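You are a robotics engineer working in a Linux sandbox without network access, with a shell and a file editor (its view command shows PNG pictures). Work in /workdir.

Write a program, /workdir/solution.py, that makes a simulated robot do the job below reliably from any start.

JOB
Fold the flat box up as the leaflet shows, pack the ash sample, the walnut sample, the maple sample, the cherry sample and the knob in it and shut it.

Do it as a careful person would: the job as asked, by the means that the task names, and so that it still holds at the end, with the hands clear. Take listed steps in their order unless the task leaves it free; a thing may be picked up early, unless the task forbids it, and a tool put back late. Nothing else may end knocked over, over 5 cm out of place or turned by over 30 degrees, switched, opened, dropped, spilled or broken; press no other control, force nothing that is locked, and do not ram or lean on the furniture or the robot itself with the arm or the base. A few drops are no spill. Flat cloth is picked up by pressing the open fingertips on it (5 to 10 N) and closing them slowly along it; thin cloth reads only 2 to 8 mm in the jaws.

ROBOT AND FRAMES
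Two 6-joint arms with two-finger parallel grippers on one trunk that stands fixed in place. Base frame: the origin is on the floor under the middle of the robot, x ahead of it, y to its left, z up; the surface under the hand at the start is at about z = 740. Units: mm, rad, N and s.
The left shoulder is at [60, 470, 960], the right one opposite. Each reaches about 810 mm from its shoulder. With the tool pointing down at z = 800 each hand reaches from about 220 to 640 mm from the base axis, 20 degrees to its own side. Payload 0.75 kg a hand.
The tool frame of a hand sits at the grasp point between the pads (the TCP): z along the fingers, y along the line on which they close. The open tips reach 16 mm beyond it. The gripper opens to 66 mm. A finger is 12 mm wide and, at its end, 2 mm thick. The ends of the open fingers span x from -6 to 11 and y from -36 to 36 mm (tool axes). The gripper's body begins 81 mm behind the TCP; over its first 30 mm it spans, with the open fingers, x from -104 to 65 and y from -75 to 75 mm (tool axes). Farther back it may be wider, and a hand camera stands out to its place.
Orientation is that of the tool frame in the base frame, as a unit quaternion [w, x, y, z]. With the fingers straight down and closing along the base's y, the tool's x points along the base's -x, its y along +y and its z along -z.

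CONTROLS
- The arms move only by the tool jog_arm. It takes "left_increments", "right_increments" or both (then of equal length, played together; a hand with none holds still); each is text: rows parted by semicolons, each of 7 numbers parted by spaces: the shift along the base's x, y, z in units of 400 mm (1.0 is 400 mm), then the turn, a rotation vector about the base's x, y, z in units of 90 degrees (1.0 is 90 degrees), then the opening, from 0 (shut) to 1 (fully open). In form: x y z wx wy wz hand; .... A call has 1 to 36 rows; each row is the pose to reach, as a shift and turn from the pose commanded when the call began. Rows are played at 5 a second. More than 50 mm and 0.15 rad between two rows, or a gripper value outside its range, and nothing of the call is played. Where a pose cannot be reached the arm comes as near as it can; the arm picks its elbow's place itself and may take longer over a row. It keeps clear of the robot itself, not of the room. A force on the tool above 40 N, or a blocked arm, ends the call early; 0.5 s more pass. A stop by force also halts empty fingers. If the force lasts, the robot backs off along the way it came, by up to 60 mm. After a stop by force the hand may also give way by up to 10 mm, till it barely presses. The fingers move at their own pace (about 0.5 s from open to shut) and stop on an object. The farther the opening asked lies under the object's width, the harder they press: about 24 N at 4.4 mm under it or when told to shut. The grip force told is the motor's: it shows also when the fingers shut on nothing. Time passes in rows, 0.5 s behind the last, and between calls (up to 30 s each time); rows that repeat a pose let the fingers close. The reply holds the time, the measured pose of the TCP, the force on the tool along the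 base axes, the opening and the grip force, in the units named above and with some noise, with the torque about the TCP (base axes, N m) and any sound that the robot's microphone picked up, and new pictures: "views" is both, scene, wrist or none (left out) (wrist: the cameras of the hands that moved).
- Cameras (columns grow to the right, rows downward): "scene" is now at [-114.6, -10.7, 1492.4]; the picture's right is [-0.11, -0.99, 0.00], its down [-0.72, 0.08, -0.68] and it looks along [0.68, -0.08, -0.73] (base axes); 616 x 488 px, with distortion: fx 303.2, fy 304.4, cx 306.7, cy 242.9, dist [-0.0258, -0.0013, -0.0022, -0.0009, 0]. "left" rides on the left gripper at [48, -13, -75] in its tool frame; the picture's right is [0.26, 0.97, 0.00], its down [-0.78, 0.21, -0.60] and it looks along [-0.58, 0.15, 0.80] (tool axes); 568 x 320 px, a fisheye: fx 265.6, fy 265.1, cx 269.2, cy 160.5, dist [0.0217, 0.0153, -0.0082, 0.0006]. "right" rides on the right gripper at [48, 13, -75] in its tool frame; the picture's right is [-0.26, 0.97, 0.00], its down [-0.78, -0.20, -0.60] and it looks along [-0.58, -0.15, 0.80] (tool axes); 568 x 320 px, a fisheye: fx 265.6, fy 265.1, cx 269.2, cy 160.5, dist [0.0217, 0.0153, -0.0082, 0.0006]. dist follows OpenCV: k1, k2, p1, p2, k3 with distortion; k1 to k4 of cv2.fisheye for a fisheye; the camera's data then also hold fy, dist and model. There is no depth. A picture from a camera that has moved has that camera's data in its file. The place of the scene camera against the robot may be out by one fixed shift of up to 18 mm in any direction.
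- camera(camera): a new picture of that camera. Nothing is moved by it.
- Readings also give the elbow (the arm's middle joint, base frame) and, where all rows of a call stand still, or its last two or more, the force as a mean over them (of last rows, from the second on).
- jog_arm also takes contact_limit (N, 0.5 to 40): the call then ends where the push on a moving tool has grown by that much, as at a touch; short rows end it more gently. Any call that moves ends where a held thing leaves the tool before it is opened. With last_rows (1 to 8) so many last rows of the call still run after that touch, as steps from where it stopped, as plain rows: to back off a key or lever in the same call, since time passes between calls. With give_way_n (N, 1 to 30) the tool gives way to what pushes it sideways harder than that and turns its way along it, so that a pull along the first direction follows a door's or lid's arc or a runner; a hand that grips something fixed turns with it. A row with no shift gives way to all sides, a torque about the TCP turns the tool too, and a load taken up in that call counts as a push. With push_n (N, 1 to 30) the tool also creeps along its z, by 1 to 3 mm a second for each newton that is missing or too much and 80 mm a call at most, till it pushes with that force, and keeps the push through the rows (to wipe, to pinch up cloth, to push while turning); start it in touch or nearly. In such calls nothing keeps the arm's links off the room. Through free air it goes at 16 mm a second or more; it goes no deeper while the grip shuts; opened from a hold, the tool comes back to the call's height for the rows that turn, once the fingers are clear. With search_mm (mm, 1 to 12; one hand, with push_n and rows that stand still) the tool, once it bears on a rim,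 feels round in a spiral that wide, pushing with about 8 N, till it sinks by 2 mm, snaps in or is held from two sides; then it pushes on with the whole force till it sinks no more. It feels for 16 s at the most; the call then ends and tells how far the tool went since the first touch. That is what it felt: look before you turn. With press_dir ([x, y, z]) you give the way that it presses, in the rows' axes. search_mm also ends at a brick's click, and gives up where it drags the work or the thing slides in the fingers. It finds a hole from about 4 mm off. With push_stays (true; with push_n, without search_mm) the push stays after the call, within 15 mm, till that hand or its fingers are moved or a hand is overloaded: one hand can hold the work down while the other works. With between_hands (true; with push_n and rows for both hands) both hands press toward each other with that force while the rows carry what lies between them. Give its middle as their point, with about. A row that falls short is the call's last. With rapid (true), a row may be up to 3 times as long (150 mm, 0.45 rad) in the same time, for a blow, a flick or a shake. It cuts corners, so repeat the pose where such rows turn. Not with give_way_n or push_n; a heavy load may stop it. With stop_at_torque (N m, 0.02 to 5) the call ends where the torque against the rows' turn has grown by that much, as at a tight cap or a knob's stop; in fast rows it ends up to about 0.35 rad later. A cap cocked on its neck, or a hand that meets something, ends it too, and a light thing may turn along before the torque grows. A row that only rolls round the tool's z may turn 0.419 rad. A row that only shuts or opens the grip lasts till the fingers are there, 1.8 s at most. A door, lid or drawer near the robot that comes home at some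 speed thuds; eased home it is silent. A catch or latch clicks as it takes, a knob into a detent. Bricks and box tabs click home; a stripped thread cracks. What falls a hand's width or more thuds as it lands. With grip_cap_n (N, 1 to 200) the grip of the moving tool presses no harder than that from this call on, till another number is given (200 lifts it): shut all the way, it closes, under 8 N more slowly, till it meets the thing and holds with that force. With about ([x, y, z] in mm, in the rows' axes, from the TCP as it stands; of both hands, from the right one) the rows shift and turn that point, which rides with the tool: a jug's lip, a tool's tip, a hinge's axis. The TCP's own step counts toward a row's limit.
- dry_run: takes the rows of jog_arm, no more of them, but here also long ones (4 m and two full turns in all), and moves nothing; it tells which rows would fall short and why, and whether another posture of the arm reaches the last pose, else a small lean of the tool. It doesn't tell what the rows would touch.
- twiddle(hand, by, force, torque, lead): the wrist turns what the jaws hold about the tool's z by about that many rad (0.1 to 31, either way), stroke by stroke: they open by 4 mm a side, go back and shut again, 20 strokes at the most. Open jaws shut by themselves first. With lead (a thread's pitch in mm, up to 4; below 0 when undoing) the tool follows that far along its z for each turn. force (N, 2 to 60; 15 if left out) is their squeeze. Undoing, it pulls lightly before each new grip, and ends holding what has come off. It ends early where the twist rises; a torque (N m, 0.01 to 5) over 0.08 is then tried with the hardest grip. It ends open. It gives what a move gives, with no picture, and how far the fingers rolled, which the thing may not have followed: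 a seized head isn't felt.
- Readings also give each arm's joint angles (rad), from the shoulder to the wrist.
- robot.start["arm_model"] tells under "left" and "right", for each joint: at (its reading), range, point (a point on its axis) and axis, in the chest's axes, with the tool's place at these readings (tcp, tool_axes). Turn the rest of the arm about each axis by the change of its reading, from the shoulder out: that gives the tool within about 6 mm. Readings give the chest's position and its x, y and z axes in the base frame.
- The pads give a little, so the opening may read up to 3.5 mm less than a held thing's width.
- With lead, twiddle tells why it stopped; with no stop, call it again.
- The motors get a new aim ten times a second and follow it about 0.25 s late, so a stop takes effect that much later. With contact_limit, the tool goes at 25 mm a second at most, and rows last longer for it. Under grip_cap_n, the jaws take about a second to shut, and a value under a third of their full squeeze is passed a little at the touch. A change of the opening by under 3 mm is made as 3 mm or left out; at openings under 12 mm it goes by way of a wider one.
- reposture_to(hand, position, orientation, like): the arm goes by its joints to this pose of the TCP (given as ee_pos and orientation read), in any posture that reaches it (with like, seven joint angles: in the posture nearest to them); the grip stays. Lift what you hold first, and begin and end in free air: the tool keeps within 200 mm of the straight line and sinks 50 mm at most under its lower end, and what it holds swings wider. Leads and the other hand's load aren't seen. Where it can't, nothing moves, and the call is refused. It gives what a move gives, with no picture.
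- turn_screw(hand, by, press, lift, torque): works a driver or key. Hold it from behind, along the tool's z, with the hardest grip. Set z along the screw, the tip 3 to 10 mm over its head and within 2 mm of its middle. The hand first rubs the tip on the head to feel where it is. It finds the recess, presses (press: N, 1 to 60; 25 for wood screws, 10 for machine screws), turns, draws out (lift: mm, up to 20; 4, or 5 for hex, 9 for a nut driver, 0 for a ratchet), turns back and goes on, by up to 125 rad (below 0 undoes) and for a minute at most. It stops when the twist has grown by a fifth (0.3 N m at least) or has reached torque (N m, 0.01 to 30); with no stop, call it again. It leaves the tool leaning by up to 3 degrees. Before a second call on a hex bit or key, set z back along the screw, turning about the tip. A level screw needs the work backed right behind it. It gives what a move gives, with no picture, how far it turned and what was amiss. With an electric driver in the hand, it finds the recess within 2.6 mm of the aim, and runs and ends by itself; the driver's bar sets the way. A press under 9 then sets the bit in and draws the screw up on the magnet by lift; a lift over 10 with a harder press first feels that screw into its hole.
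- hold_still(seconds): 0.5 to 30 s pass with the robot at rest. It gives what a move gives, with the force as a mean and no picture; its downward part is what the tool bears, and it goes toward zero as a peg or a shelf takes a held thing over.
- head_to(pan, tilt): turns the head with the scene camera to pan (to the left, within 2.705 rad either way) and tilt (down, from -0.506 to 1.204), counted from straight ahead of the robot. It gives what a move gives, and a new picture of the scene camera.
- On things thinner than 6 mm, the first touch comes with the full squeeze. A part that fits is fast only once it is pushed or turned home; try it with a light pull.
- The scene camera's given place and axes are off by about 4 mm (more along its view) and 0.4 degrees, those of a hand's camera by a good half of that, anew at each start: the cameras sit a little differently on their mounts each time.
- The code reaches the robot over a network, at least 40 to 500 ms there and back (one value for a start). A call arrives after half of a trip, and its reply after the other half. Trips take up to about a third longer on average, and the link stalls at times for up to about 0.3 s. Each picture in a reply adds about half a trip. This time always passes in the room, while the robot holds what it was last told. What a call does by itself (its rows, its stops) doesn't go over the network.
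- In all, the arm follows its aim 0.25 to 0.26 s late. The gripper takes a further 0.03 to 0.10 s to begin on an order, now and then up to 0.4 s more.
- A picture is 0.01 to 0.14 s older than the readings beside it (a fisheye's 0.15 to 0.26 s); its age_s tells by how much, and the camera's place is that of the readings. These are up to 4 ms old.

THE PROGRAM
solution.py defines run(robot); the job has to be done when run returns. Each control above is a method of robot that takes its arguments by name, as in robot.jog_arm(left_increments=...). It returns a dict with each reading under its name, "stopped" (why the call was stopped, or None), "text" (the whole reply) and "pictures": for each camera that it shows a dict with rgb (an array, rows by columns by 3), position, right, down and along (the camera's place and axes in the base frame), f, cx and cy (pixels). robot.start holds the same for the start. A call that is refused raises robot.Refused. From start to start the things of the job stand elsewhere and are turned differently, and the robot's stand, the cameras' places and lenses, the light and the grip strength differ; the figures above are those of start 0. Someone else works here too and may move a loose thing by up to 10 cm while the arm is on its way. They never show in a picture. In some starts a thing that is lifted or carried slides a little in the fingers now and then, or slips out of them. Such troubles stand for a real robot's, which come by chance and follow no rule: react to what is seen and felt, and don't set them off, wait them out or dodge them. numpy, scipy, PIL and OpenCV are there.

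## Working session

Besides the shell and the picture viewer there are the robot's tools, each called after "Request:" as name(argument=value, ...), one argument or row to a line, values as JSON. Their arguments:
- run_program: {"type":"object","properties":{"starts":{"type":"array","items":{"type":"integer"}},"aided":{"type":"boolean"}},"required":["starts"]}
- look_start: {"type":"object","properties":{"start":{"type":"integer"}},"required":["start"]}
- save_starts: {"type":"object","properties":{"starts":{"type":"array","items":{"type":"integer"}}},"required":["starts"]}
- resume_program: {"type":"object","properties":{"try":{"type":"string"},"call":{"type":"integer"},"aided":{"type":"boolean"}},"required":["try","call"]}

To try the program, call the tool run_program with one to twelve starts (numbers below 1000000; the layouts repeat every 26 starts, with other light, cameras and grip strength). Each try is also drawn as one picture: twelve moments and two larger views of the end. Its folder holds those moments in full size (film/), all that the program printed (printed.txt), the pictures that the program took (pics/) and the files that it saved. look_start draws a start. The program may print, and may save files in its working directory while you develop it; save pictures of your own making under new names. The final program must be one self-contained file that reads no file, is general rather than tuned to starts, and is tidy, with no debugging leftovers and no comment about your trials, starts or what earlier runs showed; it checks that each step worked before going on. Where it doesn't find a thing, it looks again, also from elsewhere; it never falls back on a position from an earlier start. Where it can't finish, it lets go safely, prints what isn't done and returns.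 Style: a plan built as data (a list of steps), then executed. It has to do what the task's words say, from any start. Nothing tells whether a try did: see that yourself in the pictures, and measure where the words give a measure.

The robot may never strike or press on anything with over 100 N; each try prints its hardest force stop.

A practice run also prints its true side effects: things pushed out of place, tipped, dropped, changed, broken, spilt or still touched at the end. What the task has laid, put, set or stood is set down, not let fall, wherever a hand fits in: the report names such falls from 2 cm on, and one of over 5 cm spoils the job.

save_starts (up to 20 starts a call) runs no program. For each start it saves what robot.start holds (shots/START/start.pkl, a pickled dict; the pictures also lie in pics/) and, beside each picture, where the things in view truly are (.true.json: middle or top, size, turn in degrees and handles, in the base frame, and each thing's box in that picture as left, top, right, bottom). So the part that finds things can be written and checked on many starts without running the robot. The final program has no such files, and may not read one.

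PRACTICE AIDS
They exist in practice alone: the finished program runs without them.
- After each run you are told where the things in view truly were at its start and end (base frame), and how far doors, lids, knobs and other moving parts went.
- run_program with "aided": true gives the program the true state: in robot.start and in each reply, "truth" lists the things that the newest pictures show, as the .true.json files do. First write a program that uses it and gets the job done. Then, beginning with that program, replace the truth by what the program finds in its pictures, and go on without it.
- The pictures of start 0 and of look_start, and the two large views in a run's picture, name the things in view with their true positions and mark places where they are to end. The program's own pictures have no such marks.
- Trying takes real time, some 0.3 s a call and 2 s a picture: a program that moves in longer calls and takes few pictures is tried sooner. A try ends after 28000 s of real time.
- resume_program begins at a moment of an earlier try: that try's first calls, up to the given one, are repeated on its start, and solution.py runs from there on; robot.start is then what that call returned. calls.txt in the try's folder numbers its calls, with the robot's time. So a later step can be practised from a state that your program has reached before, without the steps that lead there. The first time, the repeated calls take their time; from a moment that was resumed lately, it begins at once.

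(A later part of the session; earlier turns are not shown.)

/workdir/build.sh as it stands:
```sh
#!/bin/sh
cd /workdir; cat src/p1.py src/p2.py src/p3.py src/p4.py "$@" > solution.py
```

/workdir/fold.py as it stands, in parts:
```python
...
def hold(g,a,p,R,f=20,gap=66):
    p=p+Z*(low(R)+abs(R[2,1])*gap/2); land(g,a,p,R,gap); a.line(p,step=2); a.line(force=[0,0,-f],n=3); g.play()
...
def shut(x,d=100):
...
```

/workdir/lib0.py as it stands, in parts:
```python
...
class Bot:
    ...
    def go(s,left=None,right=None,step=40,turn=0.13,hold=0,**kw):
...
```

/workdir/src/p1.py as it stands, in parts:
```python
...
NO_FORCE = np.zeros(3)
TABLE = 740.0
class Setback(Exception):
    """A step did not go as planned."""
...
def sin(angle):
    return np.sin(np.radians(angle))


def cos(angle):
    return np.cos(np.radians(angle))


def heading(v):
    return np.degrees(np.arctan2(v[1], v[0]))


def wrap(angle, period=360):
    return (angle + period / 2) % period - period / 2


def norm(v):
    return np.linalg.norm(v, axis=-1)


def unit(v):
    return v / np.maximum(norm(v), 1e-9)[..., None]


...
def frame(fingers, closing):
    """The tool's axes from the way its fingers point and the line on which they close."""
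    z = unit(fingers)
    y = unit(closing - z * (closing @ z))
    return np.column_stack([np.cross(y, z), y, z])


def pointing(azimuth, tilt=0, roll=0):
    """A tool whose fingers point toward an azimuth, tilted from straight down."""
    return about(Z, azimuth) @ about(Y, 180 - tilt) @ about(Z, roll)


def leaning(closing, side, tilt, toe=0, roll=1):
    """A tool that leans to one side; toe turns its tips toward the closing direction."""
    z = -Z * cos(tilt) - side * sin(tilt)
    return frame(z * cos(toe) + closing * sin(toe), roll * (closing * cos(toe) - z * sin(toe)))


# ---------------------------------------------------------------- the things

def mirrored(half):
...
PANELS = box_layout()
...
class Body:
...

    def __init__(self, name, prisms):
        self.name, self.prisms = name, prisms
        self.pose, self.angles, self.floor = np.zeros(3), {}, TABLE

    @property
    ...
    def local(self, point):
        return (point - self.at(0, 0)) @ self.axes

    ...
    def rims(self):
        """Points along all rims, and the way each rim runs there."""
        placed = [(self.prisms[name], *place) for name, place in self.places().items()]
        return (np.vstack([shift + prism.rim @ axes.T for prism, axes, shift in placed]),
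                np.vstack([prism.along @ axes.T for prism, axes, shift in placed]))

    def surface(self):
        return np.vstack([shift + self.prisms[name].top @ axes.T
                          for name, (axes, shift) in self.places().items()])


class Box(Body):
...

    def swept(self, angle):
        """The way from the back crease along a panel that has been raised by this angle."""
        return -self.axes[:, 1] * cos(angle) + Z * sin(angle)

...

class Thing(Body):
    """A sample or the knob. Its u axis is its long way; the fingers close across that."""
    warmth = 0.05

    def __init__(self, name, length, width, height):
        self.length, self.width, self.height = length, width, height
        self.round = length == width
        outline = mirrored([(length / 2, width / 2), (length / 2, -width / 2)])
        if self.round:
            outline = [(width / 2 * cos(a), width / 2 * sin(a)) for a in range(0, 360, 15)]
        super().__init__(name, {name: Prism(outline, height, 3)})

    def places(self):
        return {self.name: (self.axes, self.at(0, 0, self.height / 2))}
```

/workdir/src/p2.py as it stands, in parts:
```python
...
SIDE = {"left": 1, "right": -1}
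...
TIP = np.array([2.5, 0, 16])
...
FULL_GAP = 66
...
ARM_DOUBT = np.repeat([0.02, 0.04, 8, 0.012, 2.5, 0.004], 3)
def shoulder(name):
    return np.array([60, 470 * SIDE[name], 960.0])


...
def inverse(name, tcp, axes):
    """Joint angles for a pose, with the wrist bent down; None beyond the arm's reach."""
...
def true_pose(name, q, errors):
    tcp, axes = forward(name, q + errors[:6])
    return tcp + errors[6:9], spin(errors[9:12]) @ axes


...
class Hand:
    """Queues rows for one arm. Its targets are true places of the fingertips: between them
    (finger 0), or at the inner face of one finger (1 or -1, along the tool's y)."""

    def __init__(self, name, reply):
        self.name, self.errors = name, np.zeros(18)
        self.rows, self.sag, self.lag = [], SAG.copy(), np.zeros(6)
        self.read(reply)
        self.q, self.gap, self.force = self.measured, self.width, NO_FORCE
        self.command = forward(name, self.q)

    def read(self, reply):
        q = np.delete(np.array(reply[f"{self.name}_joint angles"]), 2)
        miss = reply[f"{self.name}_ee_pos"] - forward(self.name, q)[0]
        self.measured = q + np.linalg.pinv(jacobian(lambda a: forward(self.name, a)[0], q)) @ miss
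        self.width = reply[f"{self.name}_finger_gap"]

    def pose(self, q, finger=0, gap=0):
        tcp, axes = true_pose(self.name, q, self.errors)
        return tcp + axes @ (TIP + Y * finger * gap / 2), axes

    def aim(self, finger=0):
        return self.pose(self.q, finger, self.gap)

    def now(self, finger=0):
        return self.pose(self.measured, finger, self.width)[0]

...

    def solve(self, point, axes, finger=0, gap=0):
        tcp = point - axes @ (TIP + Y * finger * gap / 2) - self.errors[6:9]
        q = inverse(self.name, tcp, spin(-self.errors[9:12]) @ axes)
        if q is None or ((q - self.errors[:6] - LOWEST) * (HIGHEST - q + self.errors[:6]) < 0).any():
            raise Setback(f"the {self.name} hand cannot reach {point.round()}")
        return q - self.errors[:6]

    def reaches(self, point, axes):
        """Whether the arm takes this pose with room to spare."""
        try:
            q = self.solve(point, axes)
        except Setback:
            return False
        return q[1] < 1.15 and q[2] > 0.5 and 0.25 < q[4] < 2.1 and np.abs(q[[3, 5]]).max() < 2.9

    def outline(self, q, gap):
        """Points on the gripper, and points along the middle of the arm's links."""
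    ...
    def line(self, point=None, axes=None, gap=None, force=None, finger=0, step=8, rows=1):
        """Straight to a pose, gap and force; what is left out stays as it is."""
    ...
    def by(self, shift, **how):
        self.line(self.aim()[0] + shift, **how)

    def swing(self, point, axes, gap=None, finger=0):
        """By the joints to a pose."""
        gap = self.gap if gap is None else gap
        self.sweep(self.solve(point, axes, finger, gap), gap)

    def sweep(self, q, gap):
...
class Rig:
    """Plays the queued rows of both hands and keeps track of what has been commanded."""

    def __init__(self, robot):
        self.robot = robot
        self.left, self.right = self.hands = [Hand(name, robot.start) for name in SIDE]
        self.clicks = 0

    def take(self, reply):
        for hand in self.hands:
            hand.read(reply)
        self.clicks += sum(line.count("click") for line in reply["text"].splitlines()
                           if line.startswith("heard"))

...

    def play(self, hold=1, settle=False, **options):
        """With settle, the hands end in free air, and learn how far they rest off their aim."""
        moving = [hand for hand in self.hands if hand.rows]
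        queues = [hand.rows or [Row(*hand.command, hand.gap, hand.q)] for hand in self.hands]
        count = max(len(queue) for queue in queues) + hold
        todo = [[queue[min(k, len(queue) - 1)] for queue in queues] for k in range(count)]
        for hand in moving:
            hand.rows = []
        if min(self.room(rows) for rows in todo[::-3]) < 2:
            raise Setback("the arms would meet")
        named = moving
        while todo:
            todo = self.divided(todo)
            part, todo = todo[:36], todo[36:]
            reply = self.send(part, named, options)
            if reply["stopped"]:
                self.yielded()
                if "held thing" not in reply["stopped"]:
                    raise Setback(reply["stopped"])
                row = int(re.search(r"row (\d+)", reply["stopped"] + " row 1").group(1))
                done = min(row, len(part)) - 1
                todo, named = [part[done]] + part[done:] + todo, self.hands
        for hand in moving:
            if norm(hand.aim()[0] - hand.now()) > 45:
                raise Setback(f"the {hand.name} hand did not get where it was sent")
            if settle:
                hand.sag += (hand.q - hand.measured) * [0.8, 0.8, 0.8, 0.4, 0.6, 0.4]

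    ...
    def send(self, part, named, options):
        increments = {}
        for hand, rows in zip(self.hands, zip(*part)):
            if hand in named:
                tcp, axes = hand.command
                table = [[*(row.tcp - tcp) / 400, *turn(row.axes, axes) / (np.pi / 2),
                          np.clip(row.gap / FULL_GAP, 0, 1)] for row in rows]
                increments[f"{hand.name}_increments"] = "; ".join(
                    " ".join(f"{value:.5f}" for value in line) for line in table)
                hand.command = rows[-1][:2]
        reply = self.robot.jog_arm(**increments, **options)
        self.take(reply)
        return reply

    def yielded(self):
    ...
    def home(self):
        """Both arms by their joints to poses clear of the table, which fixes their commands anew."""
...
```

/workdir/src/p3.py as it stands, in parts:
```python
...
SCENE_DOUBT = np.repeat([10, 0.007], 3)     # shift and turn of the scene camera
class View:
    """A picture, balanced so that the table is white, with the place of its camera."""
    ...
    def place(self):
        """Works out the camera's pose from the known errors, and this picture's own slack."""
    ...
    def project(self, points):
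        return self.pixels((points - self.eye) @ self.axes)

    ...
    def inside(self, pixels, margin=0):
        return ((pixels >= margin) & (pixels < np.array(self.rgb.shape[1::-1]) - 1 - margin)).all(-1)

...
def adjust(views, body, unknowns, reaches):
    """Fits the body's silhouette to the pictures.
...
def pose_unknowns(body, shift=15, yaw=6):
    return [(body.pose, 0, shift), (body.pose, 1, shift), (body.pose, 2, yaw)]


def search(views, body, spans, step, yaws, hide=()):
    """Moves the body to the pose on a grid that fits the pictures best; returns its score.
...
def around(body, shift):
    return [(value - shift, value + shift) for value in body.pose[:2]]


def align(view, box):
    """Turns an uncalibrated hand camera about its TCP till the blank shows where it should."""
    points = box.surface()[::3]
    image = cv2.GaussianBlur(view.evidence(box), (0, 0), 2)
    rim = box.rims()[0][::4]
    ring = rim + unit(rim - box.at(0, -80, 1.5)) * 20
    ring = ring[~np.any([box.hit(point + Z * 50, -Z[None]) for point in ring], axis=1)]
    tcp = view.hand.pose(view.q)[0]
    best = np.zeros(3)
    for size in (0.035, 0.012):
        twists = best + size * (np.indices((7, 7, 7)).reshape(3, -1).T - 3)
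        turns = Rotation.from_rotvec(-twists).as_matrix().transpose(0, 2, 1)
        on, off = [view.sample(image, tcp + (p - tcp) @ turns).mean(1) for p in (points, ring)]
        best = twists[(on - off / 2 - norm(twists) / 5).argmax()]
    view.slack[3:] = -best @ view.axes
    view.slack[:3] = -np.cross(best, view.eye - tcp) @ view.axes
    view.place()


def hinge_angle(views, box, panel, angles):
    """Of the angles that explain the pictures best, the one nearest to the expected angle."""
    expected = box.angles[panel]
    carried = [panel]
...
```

```bash
cd /workdir && cat runs/029_start21/printed.txt | cut -c1-200 | head -50; grep -v "^ *!!" runs/038_start21/printed.txt | cut -c1-200 | head -30
```

```text
edge r50.4 ph-2.1 felt[10.  1. -3.] Fa[-21.  -1.   9.] box [437, -56, 741] -179  
back r53.0 ph3.2 felt[-1.  0. -2.] Fa[ 2. -1.  1.] box [437, -56, 741] -179  Ns=16
pressed 2 est159 r40.3 ph157.0 felt[  3.  -1. -10.] Fa[-6.  4.  9.] box [437, -55, 741] -179  Ns=157 Nbe=-66 Nfe=-66
free r38.6 ph61.5 felt[-1.  1. -2.] Fa[-3. -4.  1.] box [437, -55, 741] -179  Ns=90 Nbe=-32 Nfe=-32
Nbe 170 r[-88.7 -49.8  29.5] F[ 3.  3. -1.] g10.4/0.6 box [438, -54, 741] -178  Nbe=171 Ns=88 Nfe=-32
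Nbe free r[-84.6 -83.6  90.7] F[-0. -0. -3.] g62.8/0.0 box [438, -54, 741] -178  Nbe=93 Ns=84 Nfe=-32
carried r[-94.4  -7.8  90.1] F[ 0.  1. -2.] g29.8/0.0 box [378, -73, 742] 176  Ns=89 Nbe=93 Nfe=-31
SAVED s3 t 275.7
edge r50.4 ph-2.1 felt[-10.  -1.  -3.] Fa[17. -0. -0.] box [378, -73, 741] 176  Ns=89 Nfe=-31 Nbe=93
back r58.0 ph0.8 felt[ 1.  0. -1.] Fa[-5. -4.  2.] box [378, -73, 741] 176  Fs=10 Ns=89 Nfe=-31 Nbe=93
pressed 3 est162 r41.3 ph160.3 felt[ -7.  -1. -13.] Fa[12.  6. 11.] box [378, -73, 741] 176  Fs=160 Ns=89 Fbe=-75 Ffe=-75 Nfe=-31 Nbe=93
free r42.8 ph60.3 felt[ 0. -0. -0.] Fa[-4. -4.  1.] box [378, -73, 741] 176  Fs=91 Ns=89 Nfe=-31 Fbe=-37 Nbe=93 Ffe=-37
Fbe 170 r[ 87.2 -43.7  32. ] F[-4. -4.  2.] g12.4/0.6 box [378, -73, 741] 175  Fbe=170 Fs=90 Ns=89 Nfe=-31 Nbe=93
Fbe free r[ 77.  -78.   89.1] F[ 0.  0. -2.] g63.6/0.0 box [378, -73, 741] 175  Ns=89 Fbe=91 Fs=91 Nfe=-31 Nbe=93
SAVED s4 t 362.6
carried r[-95.4  -8.1  84.9] F[-1.  0. -3.] g29.6/0.0 box [413, 39, 742] 179  Ns=90 Nbe=93 Nfe=-31 Fbe=91 Fs=91
Ffe 170 l[87.9 45.3 30. ] F[-5.  5.  2.] g12.6/0.5 box [411, 37, 741] 180  Ffe=171 Fs=85 Fbe=91 Nbe=93 Ns=90
Ffe free l[78.4 78.9 86. ] F[-1. -0. -2.] g61.2/0.0 box [411, 37, 741] 180  Fbe=91 Ffe=94 Nbe=93 Fs=88 Ns=90
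Nfe 170 l[-88.2  48.4  29.5] F[ 2. -2. -1.] g10.2/0.7 box [413, 37, 741] 179  Nfe=170 Ns=91 Fbe=91 Nbe=93 Fs=88 Ffe=94
Nfe free l[-82.3  83.5  91.3] F[-0. -1. -2.] g63.2/0.0 box [413, 37, 741] 179  Fbe=91 Nbe=93 Nfe=92 Fs=88 Ns=88 Ffe=94
SAVED s5 t 436.7
edge r105.2 ph-0.6 felt[  1. -10.  -5.] Fa[-2. 20.  8.] box [413, 37, 741] 179  Fbe=91 Nbe=93 Ffe=94 Fs=88 Nfe=92 Ns=88
slipped r96.1 ph28.6 felt[-1. -3. -1.] Fa[2. 6. 1.] box [413, 37, 741] 179  in=15 top=37 fw=2 Fbe=91 Nbe=93 Ffe=94 Nfe=92 Fs=88 Ns=88
back r110.5 ph-0.0 felt[-1.  2.  2.] Fa[ 1. -1.  2.] box [413, 37, 741] 179  top=14 Fbe=91 Nbe=93 Fs=88 Ffe=94 Ns=88 Nfe=92
Traceback (most recent call last):
  File "solution.py", line 416, in run
    front(x,l,1); x.save('s7')
    ~~~~~^^^^^^^
  File "solution.py", line 390, in front
    if not c.lift(enough=26,stages=((.5,1,1.5),(2,3,4),(5,6.5,8),(10,12,14),(16,18,20),(22,24,26),(28,30,32))): raise RuntimeError('lift')
                                                                                                                ^^^^^^^^^^^^^^^^^^^^^^^^^^
RuntimeError: lift
in l[-0.5 89.3  6.8] F[1. 0. 2.] g35.2/0.1 box [413, 36, 741] 179  fw=90 in=108 top=70 Ffe=90 Nfe=90 Fbe=91 Nbe=93 Fs=90
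pinch 0 l[-2.2 88.4  5.6] F[-0. -1.  1.] g8.6/31.3 box [413, 36, 741] 179  in=110
, tilt: [0.094, 0.866]
pinch 0 l[-2.2 88.4  5.6] F[-0. -1.  0.] g8.6/30.7 box [413, 36, 741] 179  
, tilt: [0.094, 0.866]
open l[-2.4 91.8  5.1] F[-1.  1.  5.] g34.4/0.1 box [413, 36, 741] 179  
up l[-1.5 89.4 73.4] F[-0. -1. -1.] g35.0/0.0 box [413, 36, 741] 179  
SAVED s8 t 526.8
```

```bash
cd /workdir && python3 - <<'EOF'
import re
p=open('src/p1.py').read()
a=p.index('    def swept(self, angle):'); b=p.index('class Thing(Body):')
p=p[:a].rstrip('\n')+'\n\n\n'+p[b:]
p=p.replace('''    def __init__(self, name, prisms):
        self.name, self.prisms = name, prisms
        self.pose, self.angles, self.floor = np.zeros(3), {}, TABLE
''','''    def __init__(self, name, prisms=None):
        self.name, self.prisms = name, prisms
        self.pose, self.floor = np.zeros(3), TABLE
''')
p=p.replace('''        self.round = length == width
''','''        self.round, self.seen, self.packed = length == width, False, False
''')
p=p.replace('''# ---------------------------------------------------------------- the things
''','''def raised(outward, angle):
    """The way along a panel that lay flat toward outward and has been raised by an angle."""
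    return outward * cos(angle) + Z * sin(angle)


# ---------------------------------------------------------------- the things
''')
open('src/p1.py','w').write(p)

p=open('src/p2.py').read()
p=p.replace('''    """Queues rows for one arm. Its targets are true places of the fingertips: between them
    (finger 0), or at the inner face of one finger (1 or -1, along the tool's y)."""

    def __init__(self, name, reply):
        self.name, self.errors = name, np.zeros(18)
''','''    """Queues rows for one arm. Its targets are true places of the fingertips: between them
    (finger 0), or at the inner face of one finger (1 or -1, along the tool's y). Places,
    orientations and forces are given in the axes of the body that the hand works on."""

    def __init__(self, name, reply, body):
        self.name, self.body, self.errors = name, body, np.zeros(18)
''')
p=p.replace('''        return tcp + axes @ (TIP + Y * finger * gap / 2), axes
''','''        return self.body.local(tcp + axes @ (TIP + Y * finger * gap / 2)), self.body.axes.T @ axes
''')
p=p.replace('''    def solve(self, point, axes, finger=0, gap=0):
''','''    def solve(self, point, axes, finger=0, gap=0):
        point, axes = self.body.at(*point), self.body.axes @ axes
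''')
p=p.replace('''    def __init__(self, robot):
        self.robot = robot
        self.left, self.right = self.hands = [Hand(name, robot.start) for name in SIDE]
''','''    def __init__(self, robot, body):
        self.robot = robot
        self.hands = [Hand(name, robot.start, body) for name in SIDE]
''')
p=p.replace('''    def play(self, hold=1, settle=False, **options):
        """With settle, the hands end in free air, and learn how far they rest off their aim."""
''','''    def play(self, hold=1, settle=False, loaded=False, **options):
        """With settle, the hands end in free air, and learn how far they rest off their aim.
        Card may leave the fingers on the way; a thing that they are loaded with may not."""
''')
p=p.replace('''if "held thing" not in reply["stopped"]:''','''if loaded or "held thing" not in reply["stopped"]:''')
p=p.replace('''                hand.command = rows[-1][:2]
        reply = self.robot.jog_arm(**increments, **options)
''','''        reply = self.robot.jog_arm(**increments, **options)
        for hand, row in zip(self.hands, part[-1]):
            hand.command = row[:2]
''')
open('src/p2.py','w').write(p)

p=open('src/p3.py').read()
p=p.replace("tcp = view.hand.pose(view.q)[0]","tcp = true_pose(view.hand.name, view.q, view.errors)[0]")
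p=p.replace('''    """Turns an uncalibrated hand camera about its TCP till the blank shows where it should."""''','''    """Turns and shifts an uncalibrated hand camera till the blank shows where it should.
    Returns whether it then does."""''')
p=p.replace('''    view.slack[:3] = -np.cross(best, view.eye - tcp) @ view.axes
    view.place()
''','''    view.slack[:3] = -np.cross(best, view.eye - tcp) @ view.axes
    view.place()
    usual, view.slack_doubt = view.slack_doubt, np.repeat([10, 0.05], 3)
    agree, disagree = adjust([view], box, [], (24, 12, 6, 3))
    view.slack_doubt = usual
    return agree[0] > 50 + 2 * disagree[0]
''')
open('src/p3.py','w').write(p)
EOF
cat > src/p4.py <<'EOF'


# ---------------------------------------------------------------- moves that all steps use

THINGS = {"ash sample": (70, 48, 18), "walnut sample": (70, 48, 18), "maple sample": (70, 48, 18),
          "cherry sample": (70, 48, 18), "knob": (34, 34, 27)}
REST = {name: inverse(name, np.array([330, 330 * side, 916.0]), pointing(0))
        for name, side in SIDE.items()}

Station = namedtuple("Station", "pose mover")
Hold = namedtuple("Hold", "hand point lean roll gap force")


def on_corner(point, axes):
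    """Where a leaning fingertip's middle is when its lower corner is at the point."""
    return np.array(point, float) + Z * 6.5 * abs(axes[2, 0])


class Job:
    """The robot, and what it knows of the things on the table."""

    def __init__(self, robot):
        self.robot, self.box = robot, Box()
        self.things = {name: Thing(name, *size) for name, size in THINGS.items()}
        self.rig = Rig(robot, self.box)
        self.left, self.right = self.rig.hands
        self.play = self.rig.play
        self.scene_errors = np.zeros(6)
        self.station = self.hold = None

    def view(self, hand=None):
        name = hand.name if hand else "scene"
        return View(self.robot.camera(camera=name)["pictures"][name], hand, self.scene_errors)

    def look(self, *hands, bent=()):
        """Finds the box anew, from the scene camera and these hands' cameras. The angles of
        the creases that have just been bent may be far from what is expected."""
        box, views = self.box, [self.view(hand) for hand in (None, *hands)]
        for panel in bent:
            hinge_angle(views, box, panel, np.arange(-40, 131, 5))
        angles = [(box.angles, name, 6 if name in bent else 3)
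                  for name, angle in box.angles.items() if angle]
        for moved in (False, True):
            if moved:
                search(views[:1], box, around(box, 120), 8, box.pose[2] + np.arange(-40, 41, 5))
            agree, disagree = adjust(views, box, pose_unknowns(box) + angles, (16, 8, 4, 3))
            if agree.sum() > 40 + 2 * disagree.sum():
                return
        raise Setback("the box is not to be seen")

    def in_place(self, margin=1.0):
        """Whether the box is near enough to its station."""
        off = self.box.pose - self.station.pose
        return norm(off[:2]) < 7 * margin and abs(off[2]) < 2.5 * margin

    def hover(self, hand, point, axes, gap, finger=0, height=70):
        """Brings a hand over a point of the box, and makes sure that the box is still there."""
        before = self.box.at(*point)
        hand.swing(point + Z * height, axes, gap, finger)
        self.play(settle=True)
        self.look(hand)
        if norm(self.box.at(*point) - before) > 20:
            raise Setback("the box has moved")

    def descend(self, hand, point, axes=None, finger=0, **options):
        """Down to 4 mm over a point in stages, so that the arm's sag is taken out."""
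        for height, step in ((12, 20), (4, 4)):
            hand.line(point + Z * height, axes, finger=finger, step=step)
            self.play(settle=True, **options)

    def press(self, hand, point, axes, gap, force):
        point = on_corner(point, axes)
        self.descend(hand, point, axes)
        hand.line(point, gap=gap, step=2)
        hand.line(force=-Z * force, rows=3)
        self.play()
        if abs(hand.now()[2] - point[2]) > 8:
            raise Setback(f"the {hand.name} hand does not bear on the {hand.body.name}")

    def ease(self, hand):
        """Takes the force off the fingertips where they are."""
        hand.line(np.r_[hand.now()[:2], hand.aim()[0][2]], force=NO_FORCE, rows=2)

    def slide(self, hand, pose, force):
        """Drags the body on which the hand presses to a pose."""
        point, axes = hand.aim()
        hand.body.pose[:] = pose
        hand.line(force=(0.4 * unit(point - hand.aim()[0]) - Z) * force, rows=2)
        hand.line(point, axes, step=10)
        self.play()
        for _ in range(3):
            if norm((hand.now() - point)[:2]) > 3:
                hand.line(force=np.r_[hand.push()[:2], -force], rows=2)
                self.play()
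        self.ease(hand)
        hand.by(Z * 70, step=15)
        self.play()

    def withdraw(self, *hands):
        """The hands rise and go to their sides of the table; one that holds the box goes last."""
        holder = self.hold and self.hold.hand
        for hand in sorted(hands or self.rig.hands, key=lambda hand: hand.name == holder):
            hand.body = self.box
            if hand.name == holder:
                self.ease(hand)
                self.hold = None
            if norm(hand.q - REST[hand.name]) > 0.01:
                hand.by(Z * max(0, 95 - hand.aim()[0][2]), force=NO_FORCE, step=15)
                hand.sweep(REST[hand.name], FULL_GAP)
                self.play(settle=True, grip_cap_n=200)

    def recover(self):
        """Lets go, backs both hands out of whatever they were doing, and starts them afresh."""
        holder = self.hold and self.hold.hand
        self.hold = None
        for hand in self.rig.hands:
            hand.rows, hand.body = [], self.box
        for hand in sorted(self.rig.hands, key=lambda hand: hand.name == holder):
            hand.q, hand.gap, hand.force = hand.measured, hand.width, NO_FORCE
            hand.line(gap=min(hand.width + 14, FULL_GAP), rows=4)
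            try:
                hand.by(-hand.aim()[1][:, 2] * 50, step=8)
                hand.by(Z * 50, step=12)
            except Setback:
                pass
            self.play(grip_cap_n=200)
        self.withdraw()
        self.rig.home()
        self.withdraw()

    def prepare(self, station, hold):
        """Sees that the box is at its station, held as the next step needs it."""
        if station is None or (station, hold) == (self.station, self.hold) and self.in_place(2):
            return
        margin = 2 if station == self.station else 1
        self.station = station
        self.withdraw()
        self.look()
        for attempt in range(5):
            if self.in_place(margin + attempt / 4):
                break
            station.mover(self, station.pose)
            self.withdraw()
            self.look()
        else:
            raise Setback("the box does not stay where it is put")
        if hold:
            hand = getattr(self, hold.hand)
            axes = leaning(X, Y * SIDE[hold.hand], hold.lean, 0, hold.roll)
            self.hover(hand, np.array(hold.point), axes, hold.gap)
            self.hold = hold
            self.press(hand, hold.point, axes, hold.gap, hold.force)

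    def expect(self, panel, least, most=130):
        angle = self.box.angles[panel]
        if not least <= angle <= most:
            raise Setback(f"the {panel} stands at {angle:.0f} degrees")


def drag(job, pose):
    """Slides the blank under the right hand's fingertips."""
    point, axes = np.array([0, -150, 3.0]), leaning(X, Y, 0, 0, -1)
    job.hover(job.right, point, axes, FULL_GAP)
    job.press(job.right, point, axes, FULL_GAP, 10)
    job.slide(job.right, pose, 10)


def tow(job, pose, hand, point, axes):
    """Slides the box by a standing wall."""
    job.hover(hand, point, axes, 40)
    hand.line(point, axes, step=12)
    hand.line(gap=0, rows=3)
    job.play(2)
    job.box.pose[:] = pose
    hand.line(point, axes, step=10)
    job.play(settle=True)
    hand.line(rows=2)
    hand.line(gap=33, rows=3)
    hand.by(Z * 65, step=15)
    job.play()


def tow_by_side(job, pose):
    tow(job, pose, job.right, np.array([-92.5, -10, 30]), leaning(X, -Y, 15, 0, -1))


def tow_by_front(job, pose):
    tow(job, pose, job.left, np.array([0, 88, 25.0]), leaning(Y, X, 0))


# ---------------------------------------------------------------- calibrating

def viewpoints(hand, random):
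    """Varied joint angles, each safe to go to from the last, at which the hand sees the blank."""
    for _ in range(20000):
        target = np.array([random.uniform(-90, 90), random.uniform(-260, 140), 0])
        azimuth = heading(target - hand.body.local(shoulder(hand.name))) + random.uniform(-70, 70)
        axes = pointing(azimuth, random.uniform(-15, 50), random.uniform(-170, 170))
        sight = axes @ unit(np.array([-0.35, 0, 0.9]))
        point = target - sight * random.uniform(150, 320) - axes @ [45, 0, -91]
        if sight[2] > -0.6 or not hand.reaches(point, axes):
            continue
        q = hand.solve(point, axes)
        if abs(q[3]) < 1.6 and np.abs(q - hand.q).max() < 2.2:
            x, y, z = np.vstack([hand.outline(a, FULL_GAP)[0] for a in np.linspace(q, hand.q, 8)[:-1]]).T
            if x.min() > 200 and x.max() < 620 and z.min() > TABLE + 55:
                yield q


def find_blank(job):
    view, box = job.view(), job.box
    search([view], box, [(250, 630), (-450, 80)], 14, np.arange(-72, 73, 6))
    agree, disagree = adjust([view], box, pose_unknowns(box, 30, 10), (16, 8, 4, 3))
    if agree[0] < 100 + 2 * disagree[0]:
        raise Setback("the blank is not to be seen")
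    return view


def calibrate(job):
    """Finds the errors of both arms and all cameras from many looks at the blank's outline."""
    box, random = job.box, np.random.default_rng(job.rig.calls)
    job.rig.home()
    job.rig.take(job.robot.head_to(pan=random.uniform(-0.1, 0.1), tilt=0.9))
    views = [find_blank(job)]
    for hand, other in (job.rig.hands[::-1], job.rig.hands):
        other.sweep(inverse(other.name, np.array([330, 520 * SIDE[other.name], 1050]), pointing(0)), FULL_GAP)
        job.play()
        good = []
        for _, q in zip(range(14), viewpoints(hand, random)):
            hand.sweep(q, FULL_GAP)
            job.play(3)
            view = job.view(hand)
            good += [view] * int(align(view, box))
            if len(good) == 8:
                break
        else:
            raise Setback(f"the {hand.name} hand's camera does not find the blank")
        views += good
        hand.sweep(inverse(hand.name, np.array([330, 330 * SIDE[hand.name], 1050]), pointing(0)), FULL_GAP)
        job.play()
    job.withdraw()
    before = box.pose.copy()
    find_blank(job)
    if norm(box.pose - before) > 3:
        raise Setback("the blank has moved")
    unknowns = [(job.scene_errors, *doubt) for doubt in enumerate(SCENE_DOUBT)]
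    unknowns += [(hand.errors, *doubt) for hand in job.rig.hands for doubt in enumerate(ARM_DOUBT)]
    agree, disagree = adjust(views, box, pose_unknowns(box, 30, 5) + unknowns, (6, 8, 4, 3))
    if agree.sum() < 4 * disagree.sum():
        raise Setback("the cameras do not agree")


# ---------------------------------------------------------------- the samples and the knob

SLOTS = [(x, 305, -90) for x in (330, 400, 468, 538, 605)]      # where they wait


def find_things(job):
    """Finds all things that are not packed: first where they were, else anywhere."""
    job.withdraw()
    job.look()
    things = [thing for thing in job.things.values() if not thing.packed]
    views = [job.view()]
    for closer in (None, (430, 60), (430, 260), (380, -60)):
        if closer:
            tcp = np.array([*closer, 1000.0])
            job.left.sweep(inverse("left", tcp, pointing(-20, 10, 0)), FULL_GAP)
            job.play(2)
            views.append(job.view(job.left))
        found = [thing for thing in things if thing.seen and
                 search(views[:1], thing, around(thing, 6), 3, thing.pose[2:], [job.box]) > 0.5]
        for thing in things:
            yaws = [0] if thing.round else np.arange(-90, 90, 15)
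            if thing not in found and search(views, thing, [(250, 680), (-330, 370)], 6, yaws,
                                             [job.box] + found) > 0.55:
                found.append(thing)
        if len(found) == len(things):
            break
    else:
        raise Setback(f"the {[t for t in things if t not in found][0].name} is not to be seen")
    if not any(thing.seen for thing in things):
        tell_woods_apart(views[0], [thing for thing in things if not thing.round])
    for thing in things:
        thing.seen = True


def tell_woods_apart(view, samples):
    """Walnut is the darkest, cherry the reddest of the others, and maple is paler than ash."""
    woods = []
    for sample in samples:
        pixels = np.rint(view.project(sample.surface())).astype(int)
        colours = view.rgb[pixels[:, 1], pixels[:, 0]]
        red, green, _ = np.median(colours[np.argsort(colours[:, 2])[:len(colours) // 2]], axis=0)
        woods.append((red + green, green / red, sample.pose.copy()))
    walnut, *others = sorted(woods, key=lambda wood: wood[0])
    cherry, *others = sorted(others, key=lambda wood: wood[1])
    ash, maple = sorted(others, key=lambda wood: wood[0])
    for sample, wood in zip(samples, (ash, walnut, maple, cherry)):
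        sample.pose[:] = wood[2]


def grip_point(thing):
    return Z * (12 if thing.round else 7)


def choose_grip(job, thing, most_tilt):
    """Turns the thing's axes so that the left hand can point along them, and returns the most
    upright orientation that it reaches with its fingers clear of the other things."""
    hand, point, yaw = job.left, grip_point(thing), thing.pose[2]
    hand.body = thing
    radial = heading(thing.at(0, 0) - shoulder("left"))
    others = [t.rims()[0] for t in job.things.values() if t is not thing and not t.packed]
    yaws = radial + np.array([0, -30, 30, -60, 60, -90]) if thing.round else [
        radial + wrap(yaw - radial, 180)]
    for tilt in range(0, most_tilt + 1, 5):
        for thing.pose[2] in yaws:
            axes = pointing(0, tilt)
            if hand.reaches(point, axes):
                gripper = hand.outline(hand.solve(point, axes), thing.width + 14)[0]
                if all(cKDTree(gripper).query(rim)[0].min() > 5 for rim in others):
                    return axes
    thing.pose[2] = yaw
    return None


def sight(job, thing, point, axes, gap):
    """Brings the left hand over a thing and measures its pose from there."""
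    hand = job.left
    hand.swing(point + Z * 70 + axes[:, 0] * 25, axes, gap)
    job.play(2, settle=True)
    views = [job.view(hand)]
    yaws = thing.pose[2] + (np.zeros(1) if thing.round else np.arange(-15, 16, 5))
    if search(views, thing, around(thing, 24), 3, yaws, [job.box]) < 0.45:
        raise Setback(f"the {thing.name} has moved")
    adjust(views, thing, pose_unknowns(thing, 4, 0.01 if thing.round else 5), (10, 6, 4))


def take(job, thing, axes):
    hand, point = job.left, grip_point(thing)
    sight(job, thing, point, axes, thing.width + 14)
    hand.line(point + Z * thing.height, axes, step=15)
    job.play(settle=True)
    hand.line(point + Z * 3, step=6)
    job.play()
    if hand.now()[2] > point[2] + 9:
        raise Setback(f"the fingers do not get past the {thing.name}")
    hand.line(point, step=3)
    hand.line(gap=thing.width - 8, rows=3)
    job.play(2)
    if not holds(hand, thing):
        raise Setback(f"the {thing.name} is not in the fingers")


def holds(hand, thing):
    return abs(hand.width - thing.width + 1) < 4.5


def put(job, thing, axes, pose, floor, lift):
    """Carries the thing in the left hand to a pose, sets it down and lets go."""
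    hand, point = job.left, grip_point(thing)
    hand.by(Z * (point[2] + lift - hand.aim()[0][2]), step=12)
    lift += thing.floor - floor
    thing.pose[:], thing.floor = pose, floor
    for height, step in ((lift, 20), (22, 12), (4, 6)):
        hand.line(point + Z * height, axes, step=step)
        job.play(settle=True, loaded=True)
        if not holds(hand, thing):
            raise Setback(f"the {thing.name} has slipped out of the fingers")
    hand.line(point - Z, step=2)
    job.play()
    hand.line(gap=thing.width + 5, rows=3)
    job.play()
    hand.by(Z * (lift + 10), step=15)
    job.play()


def move(job, thing, axes, pose, floor, lift):
    take(job, thing, axes)
    origin = thing.pose.copy()
    try:
        put(job, thing, axes, pose, floor, lift)
    except Setback:
        if holds(job.left, thing):
            job.left.rows, job.left.q = [], job.left.measured
            put(job, thing, axes, origin, TABLE, lift)
        thing.floor = TABLE
        raise


def pull_closer(job, thing):
    """Slides a thing that cannot be gripped where it lies toward the left shoulder."""
    hand, point = job.left, Z * thing.height
    hand.body = thing
    radial = heading(thing.at(0, 0) - shoulder("left"))
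    axes = next((axes for tilt in range(0, 56, 5) for axes in [pointing(radial - thing.pose[2], tilt)]
                 if hand.reaches(point, axes)), None)
    if axes is None:
        raise Setback(f"the {thing.name} is out of reach")
    sight(job, thing, point, axes, FULL_GAP)
    gap = thing.width / 2
    hand.line(point + Z * 30, axes, gap, step=15)
    job.press(hand, point, axes, gap, 8)
    job.slide(hand, (520, 190, radial + wrap(thing.pose[2] - radial, 180) / 2
                     + 180 * round((thing.pose[2] - radial) / 180)), 8)


def set_aside(job):
    """Puts the samples and the knob in a row at the left end of the table."""
    for _ in range(2 * len(SLOTS) + 1):
        find_things(job)
        things = list(job.things.values())
        waiting = sorted((thing for thing in things if thing.pose[1] < SLOTS[0][1] - 20),
                         key=lambda thing: norm(thing.at(0, 0) - shoulder("left")))
        if not waiting:
            return
        for thing in waiting:
            free = [slot for slot in SLOTS if all(
                np.any(np.abs(other.pose - slot)[:2] > (58, 80)) for other in things if other is not thing)]
            axes = choose_grip(job, thing, 30)
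            if free and axes is not None:
                move(job, thing, axes, free[0], TABLE, 36)
                break
        else:
            pull_closer(job, waiting[0])
    raise Setback("the table is not clear")


def pack(job, name, place):
    thing, box = job.things[name], job.box
    find_things(job)
    if not job.in_place(2):
        raise Setback("the box has moved")
    axes = choose_grip(job, thing, 15)
    if axes is None:
        pull_closer(job, thing)
        raise Setback(f"the {name} could not be gripped where it lay")
    u, v, yaw = place
    move(job, thing, axes, (*box.at(u, v)[:2], box.pose[2] + yaw), TABLE + 3, 68)
    thing.packed = True
EOF
cat > src/p5.py <<'EOF'


# ---------------------------------------------------------------- folding

SPRING_BACK, ELASTIC = 0.6, 12      # a crease keeps this share of its bend beyond this angle


def rest_after(bend):
    return max(0, SPRING_BACK * (bend - ELASTIC))


class Crease:
    """The inner face of one finger bends a panel about a crease that lies on the table, while
    the other hand holds the box against the push. tool gives the orientation for each angle."""

    def __init__(self, job, hand, place, outward, length, tool):
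        self.job, self.hand, self.holder = job, hand, getattr(job, job.hold.hand)
        self.hinge, self.outward, self.length = np.array([*place, 1.5]), outward, length
        self.tool, self.finger = tool, np.sign(tool(0)[:, 1] @ outward)
        self.rest, self.torque, self.squeeze = 0, 140, 7

    def at(self, angle, radius):
        """A point of the panel's outer face."""
        return self.hinge + radius * raised(self.outward, angle) - 1.5 * raised(self.outward, angle + 90)

    def tip(self):
        """How far outside the crease and how far over it the fingertip is."""
        tip = self.hand.now(self.finger) - on_corner(self.hinge, self.hand.aim()[1])
        return np.array([tip @ self.outward, tip[2]])

    def push(self, point, force, angle=0, **how):
        axes = self.tool(angle)
        self.hand.line(on_corner(point, axes), axes, force=force, finger=self.finger, **how)
        self.holder.line(force=-force * [1, 1, 0] - Z * self.job.hold.force,
                         rows=len(self.hand.rows) - len(self.holder.rows))

    def force(self, angle):
        """What bends the crease, and presses the edge against the finger so that it holds."""
        bending = self.torque / self.length * np.clip((angle - self.rest) / ELASTIC, 0, 1)
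        inward = bending * cos(angle) / max(sin(angle), 0.02) + np.interp(angle, [30, 70], [7, 0])
        return (bending * raised(self.outward, angle + 90)
                - np.clip(inward, 0, self.squeeze) * raised(self.outward, angle))

    def lift(self, enough):
        """Raises the panel's edge off the table by friction, till the finger can get under it."""
        job, start = self.job, on_corner(self.at(0, self.length + 5), self.tool(0))
        job.hover(self.hand, start, self.tool(0), FULL_GAP, self.finger, 45)
        for self.squeeze in (7, 9, 6, 10):
            job.descend(self.hand, on_corner(self.at(0, self.length + 5), self.tool(0)), self.tool(0), self.finger)
            self.push(self.at(0, self.length + 5), -3 * Z, step=2)
            self.push(self.at(0, self.length), -self.outward * (self.squeeze + 3) - 3 * Z, step=2)
            job.play(2)
            out, up = self.tip()
            if abs(out - self.length) > 8:
                raise Setback("the finger does not meet the edge of the card")
            self.hinge += self.outward * (out + 0.7 - self.length) + Z * (up + 1.5) / 2
            most = 0
            for stage in ((1, 2, 3), (4.5, 6, 8), (10, 12, 14), (17, 20, 23), (26, 29, 32), (35, 38, 41)):
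                for angle in stage:
                    self.push(self.at(angle, self.length - 0.7), self.force(angle), step=3)
                job.play()
                if norm(self.tip()) < self.length - 5:
                    break
                most = heading(self.tip() + [0, 1.5])
                if most > enough:
                    break
            self.rest = max(self.rest, rest_after(most))
            self.push(self.at(most, self.length + 8) + Z * 4 * (most < 8), NO_FORCE, step=4)
            self.push(self.at(0, self.length + 8) + Z * 2, NO_FORCE, step=6)
            job.play()
            if most > enough - 5:
                return
        raise Setback("the edge of the card slips off the finger")

    def overlapping(self, angle):
        """Where the fingertip is when the panel, at this angle, bears on the finger's face."""
        overlap = min(self.length * sin(self.rest) - 1, 14)
        if angle <= 90:
            return self.at(angle, self.length) - Z * overlap
        return self.at(angle, self.length - overlap)

    def angle(self):
        tip = self.tip()
        if tip[0] > 1.5:
            return np.degrees(np.arccos(min(1, (tip[0] - 1.5) / self.length)))
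        return (heading(tip) + np.degrees(np.arcsin(1.5 / norm(tip)))) % 360

    def follow(self, angle, force, step):
        self.push(self.overlapping(angle), force, angle, step=step,
                  gap=np.interp(angle, [60, 100], [FULL_GAP, 30]))

    def bend(self, most):
        """In stages, learning the crease's torque from how far the finger falls behind."""
        stages = [a for a in (25, 35, 45, 55, 65, 78, 90, 105, 120, 135, 150) if self.rest + 1 < a < most - 5]
        start = self.rest
        for end in [self.rest + 1, *stages, most]:
            for angle in np.linspace(start, end, int((end - start) / 5) + 2)[1:]:
                self.follow(angle, self.force(angle), 4)
            self.job.play()
            start = end
            if end > 45:
                self.torque += np.clip(np.radians(end - self.angle()) * self.length ** 2 / 4, -50, 50)

    def bear_down(self, most):
        for _ in range(6):
            short = most - self.angle()
            if short < 1.5:
                break
            force = self.hand.force + raised(self.outward, most + 90) * np.clip(short, 2, 5)
            self.push(self.overlapping(most), force, most, rows=3)
            self.job.play(2)
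        return self.angle()

    def let_back(self, most):
        end = rest_after(most) - 22
        for angle in np.linspace(most, end, 10)[1:]:
            self.follow(angle, self.hand.force * 0.6 * (angle > end), 6)
        self.hand.by(Z * 60, step=15)
        self.job.play()


def fold_panel(job, panel, place, most, least, roll, lean=(0, 0), toe=(-3, -3)):
    """The right hand raises a side, a wing or the flap, and bends it far enough to stand."""
    box, (_, hinge, outward, outline) = job.box, PANELS[panel]
    length = ((np.array(outline) - hinge) @ outward).max()
    outward, along = np.array([*outward, 0.0]), np.abs([*outward[::-1], 0.0])

    def tool(angle):
        return leaning(outward, -along, np.interp(angle, [50, 90], lean), np.interp(angle, [90, 130], toe), roll)

    crease = Crease(job, job.right, hinge + place * along[:2], outward, length, tool)
    if box.angles[panel] < 20:
        crease.lift(30)
    else:
        crease.rest = box.angles[panel]
        start = on_corner(crease.overlapping(crease.rest) + outward * 14, tool(crease.rest))
        job.hover(job.right, start, tool(crease.rest), FULL_GAP, crease.finger)
        job.descend(job.right, start, tool(crease.rest), crease.finger)
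    crease.bend(most)
    box.angles[panel] = rest_after(crease.bear_down(most))
    crease.let_back(most)
    ears = [name for name in PANELS if PANELS[name][0] == panel]
    box.angles.update(dict.fromkeys(ears, -32.0))
    job.look(job.left, job.right, bent=[panel, *ears])
    job.expect(panel, least)


def fold_ear(job, hand, panel, roll, most=170):
    """The fingers close over the corner between an ear and its side till both lie together."""
    hand, box = getattr(job, hand), job.box
    side, hinge, along, _ = PANELS[panel]
    outward, along = np.array([*PANELS[side][2], 0.0]), np.array([*along, 0.0])

    def astride(angle, radius, back=0):
        up, out = raised(outward, box.angles[side]), raised(outward, box.angles[side] - 90)
        fingers = -up * cos(12) - along * sin(12)
        inward = -out * cos(angle / 2) - along * sin(angle / 2)
        reach = max(5, (9.4 if roll > 0 else 14.8) - 20 * (fingers @ inward))
        corner = outward * 91.5 + [*hinge, 1.5] + up * 30
        return (corner + inward * (radius * sin(angle / 2) - 1.5 * cos(angle / 2) - reach - back),
                frame(fingers, roll * np.cross(fingers, inward)),
                min(FULL_GAP, 2 * radius * cos(angle / 2) + 3 * sin(angle / 2)))

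    def radius(angle):
        return np.interp(angle, [0, 60, 110, 150], [32, 36, 46, 52])

    job.hover(hand, *astride(-45, 34, 10))
    hand.line(*astride(-45, 34, 10), step=12)
    job.play(settle=True)
    for angle in (-35, *range(-20, 141, 10), most - 10, most, most):
        hand.line(*astride(angle, radius(angle)), step=6)
        if angle in (40, 100, 140):
            job.play()
    job.play()
    for angle in range(150, 79, -10):
        hand.line(*astride(angle, min(radius(angle), 40), 2), step=8)
    hand.by(Z * 60, step=12)
    job.play()
    box.angles[panel] = rest_after(most)
    job.look(hand, bent=[panel])
    job.expect(panel, 65)


def on_inner_wall(front, rolled, radius, off):
    """A point off the inner wall's outer face, for the front wall's angle and how far the inner
    wall is rolled over against it."""
    return (np.array([0, 91.5, 1.5]) + 51 * raised(Y, front) + 7.5 * raised(Y, front + rolled * 0.55)
            + radius * raised(Y, front + rolled) - off * raised(Y, front + rolled + 90))


def raise_front_wall(job):
    """Lifts the inner wall's edge and pushes on till the front wall has been upright."""
    axes = leaning(Y, X, 0, -3)
    crease = Crease(job, job.left, (0, 144.5), Y, 54, lambda angle: axes)
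    crease.lift(36)
    crease.bend(55)
    for front in range(5, 91, 5):
        rolled = np.interp(front, [0, 50], [55, 35])
        point = (on_inner_wall(front, rolled, 35, 1.5) if front + rolled >= 90
                 else on_inner_wall(front, rolled, 48.5, 1.5) - 13.5 * Z)
        crease.push(point, -Y * np.interp(front, [0, 45], [4, 2]), step=5,
                    gap=np.interp(front, [45, 80], [FULL_GAP, 30]))
        if front % 30 == 0:
            job.play()
    for rolled in range(40, 81, 10):
        crease.push(on_inner_wall(90, rolled, 35, 1.5), 3 * raised(Y, 180 + rolled), step=5)
    job.play()
    for front, rolled in [(90, a) for a in range(70, 19, -10)] + [(a, 20) for a in (80, 65, 50, 35)]:
        crease.push(on_inner_wall(front, rolled, 35, 1.5), NO_FORCE, step=8)
    job.left.by(Z * 70, step=15)
    job.play()
    job.box.angles.update({"front wall": 45.0, "wall top": 25.0, "inner wall": 8.0})
    job.look(job.left, bent=["front wall", "wall top"])
    job.expect("front wall", 25)


def roll_inner_wall(job):
    """The back of one finger rolls the inner wall over the ears; then both pinch it home."""
    hand, axes = job.left, leaning(Y, X, 0, -3)
    finger, start = -np.sign(axes[1, 1]), on_inner_wall(45, 20, 35, 20)
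    job.hover(hand, start, axes, FULL_GAP, finger, 60)
    hand.line(start, axes, finger=finger, step=15)
    job.play(settle=True)
    for front in range(50, 91, 5):
        hand.line(on_inner_wall(front, 35, 35, 6), force=-2 * Y, finger=finger, step=5)
    for rolled in (*range(45, 106, 10), *range(110, 151, 5)):
        off, gap, down, back = [np.interp(rolled, [start, 90], span) for start, span in
                                ((25, (4, 1.5)), (45, (FULL_GAP, 50)), (25, (1, 4)), (25, (3, 0)))]
        hand.line(on_inner_wall(90, rolled, np.interp(rolled, [100, 150], [35, 45]), off), gap=gap,
                  force=-down * Z - back * Y, finger=finger, step=4)
        if rolled in (105, 135, 150):
            job.play()
    hand.line(np.array([0, 58, 3.0]), force=-4 * Z, finger=finger, step=3)
    job.play(2)
    for gap in (28, 0, 0):
        hand.line(np.array([0, 93 - max(gap, 10.5) / 2, 4]), gap=gap, force=NO_FORCE, rows=2)
        job.play(3)
    pinched = hand.width
    hand.line(gap=35, rows=3)
    job.play(2)
    hand.by(Z * 70, step=15)
    job.play()
    if not 6 < pinched < 14:
        raise Setback("the inner wall does not lie against the front wall")
    job.box.angles.update({"front wall": 90.0, "wall top": 72.0, "inner wall": 108.0})


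def lock_tabs(job):
    """Pushes the inner wall down between the fingers till both tabs click, and flattens its top."""
    hand, point, axes = job.left, np.array([0, 89, 16.0]), leaning(Y, X, 0, 3)
    if job.rig.clicks < 2:
        job.hover(hand, point, axes, 35, height=58)
        job.descend(hand, point - Z * 4, axes)
        hand.line(gap=0, rows=2)
        job.play(5, grip_cap_n=12)
        for force in (5, 10, 15, 20, 25):
            if job.rig.clicks < 2 and hand.now()[2] > 7:
                hand.line(hand.now(), force=-Z * force, rows=2)
                job.play(2)
        hand.line(hand.now(), force=NO_FORCE, rows=2)
        hand.line(gap=35, rows=3)
        job.play(2, grip_cap_n=200)
        hand.by(Z * 70, step=15)
        job.play()
    if job.rig.clicks < 2:
        raise Setback("the tabs have not both clicked")
    point, axes = np.array([0, 86, 54.0]), leaning(X, Y, 0)
    job.hover(hand, point, axes, FULL_GAP, height=35)
    job.press(hand, point, axes, FULL_GAP, 15)
    job.ease(hand)
    hand.by(Z * 40, step=10)
    job.play()
    job.box.angles.update({"wall top": 88.0, "inner wall": 92.0})


# ---------------------------------------------------------------- the lid

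def on_lid(back, lid, distance, off=0):
    """A point of the lid at a distance from its crease, or off it toward the inside."""
    return (np.array([0, -91.5, 1.5]) + 51.3 * raised(-Y, back) + distance * raised(-Y, back + lid)
            + off * raised(-Y, back + lid + 90))


def behind_lid(axes, back, lid, distance):
    """Where the fingertips are when their corners bear on the lid's outside."""
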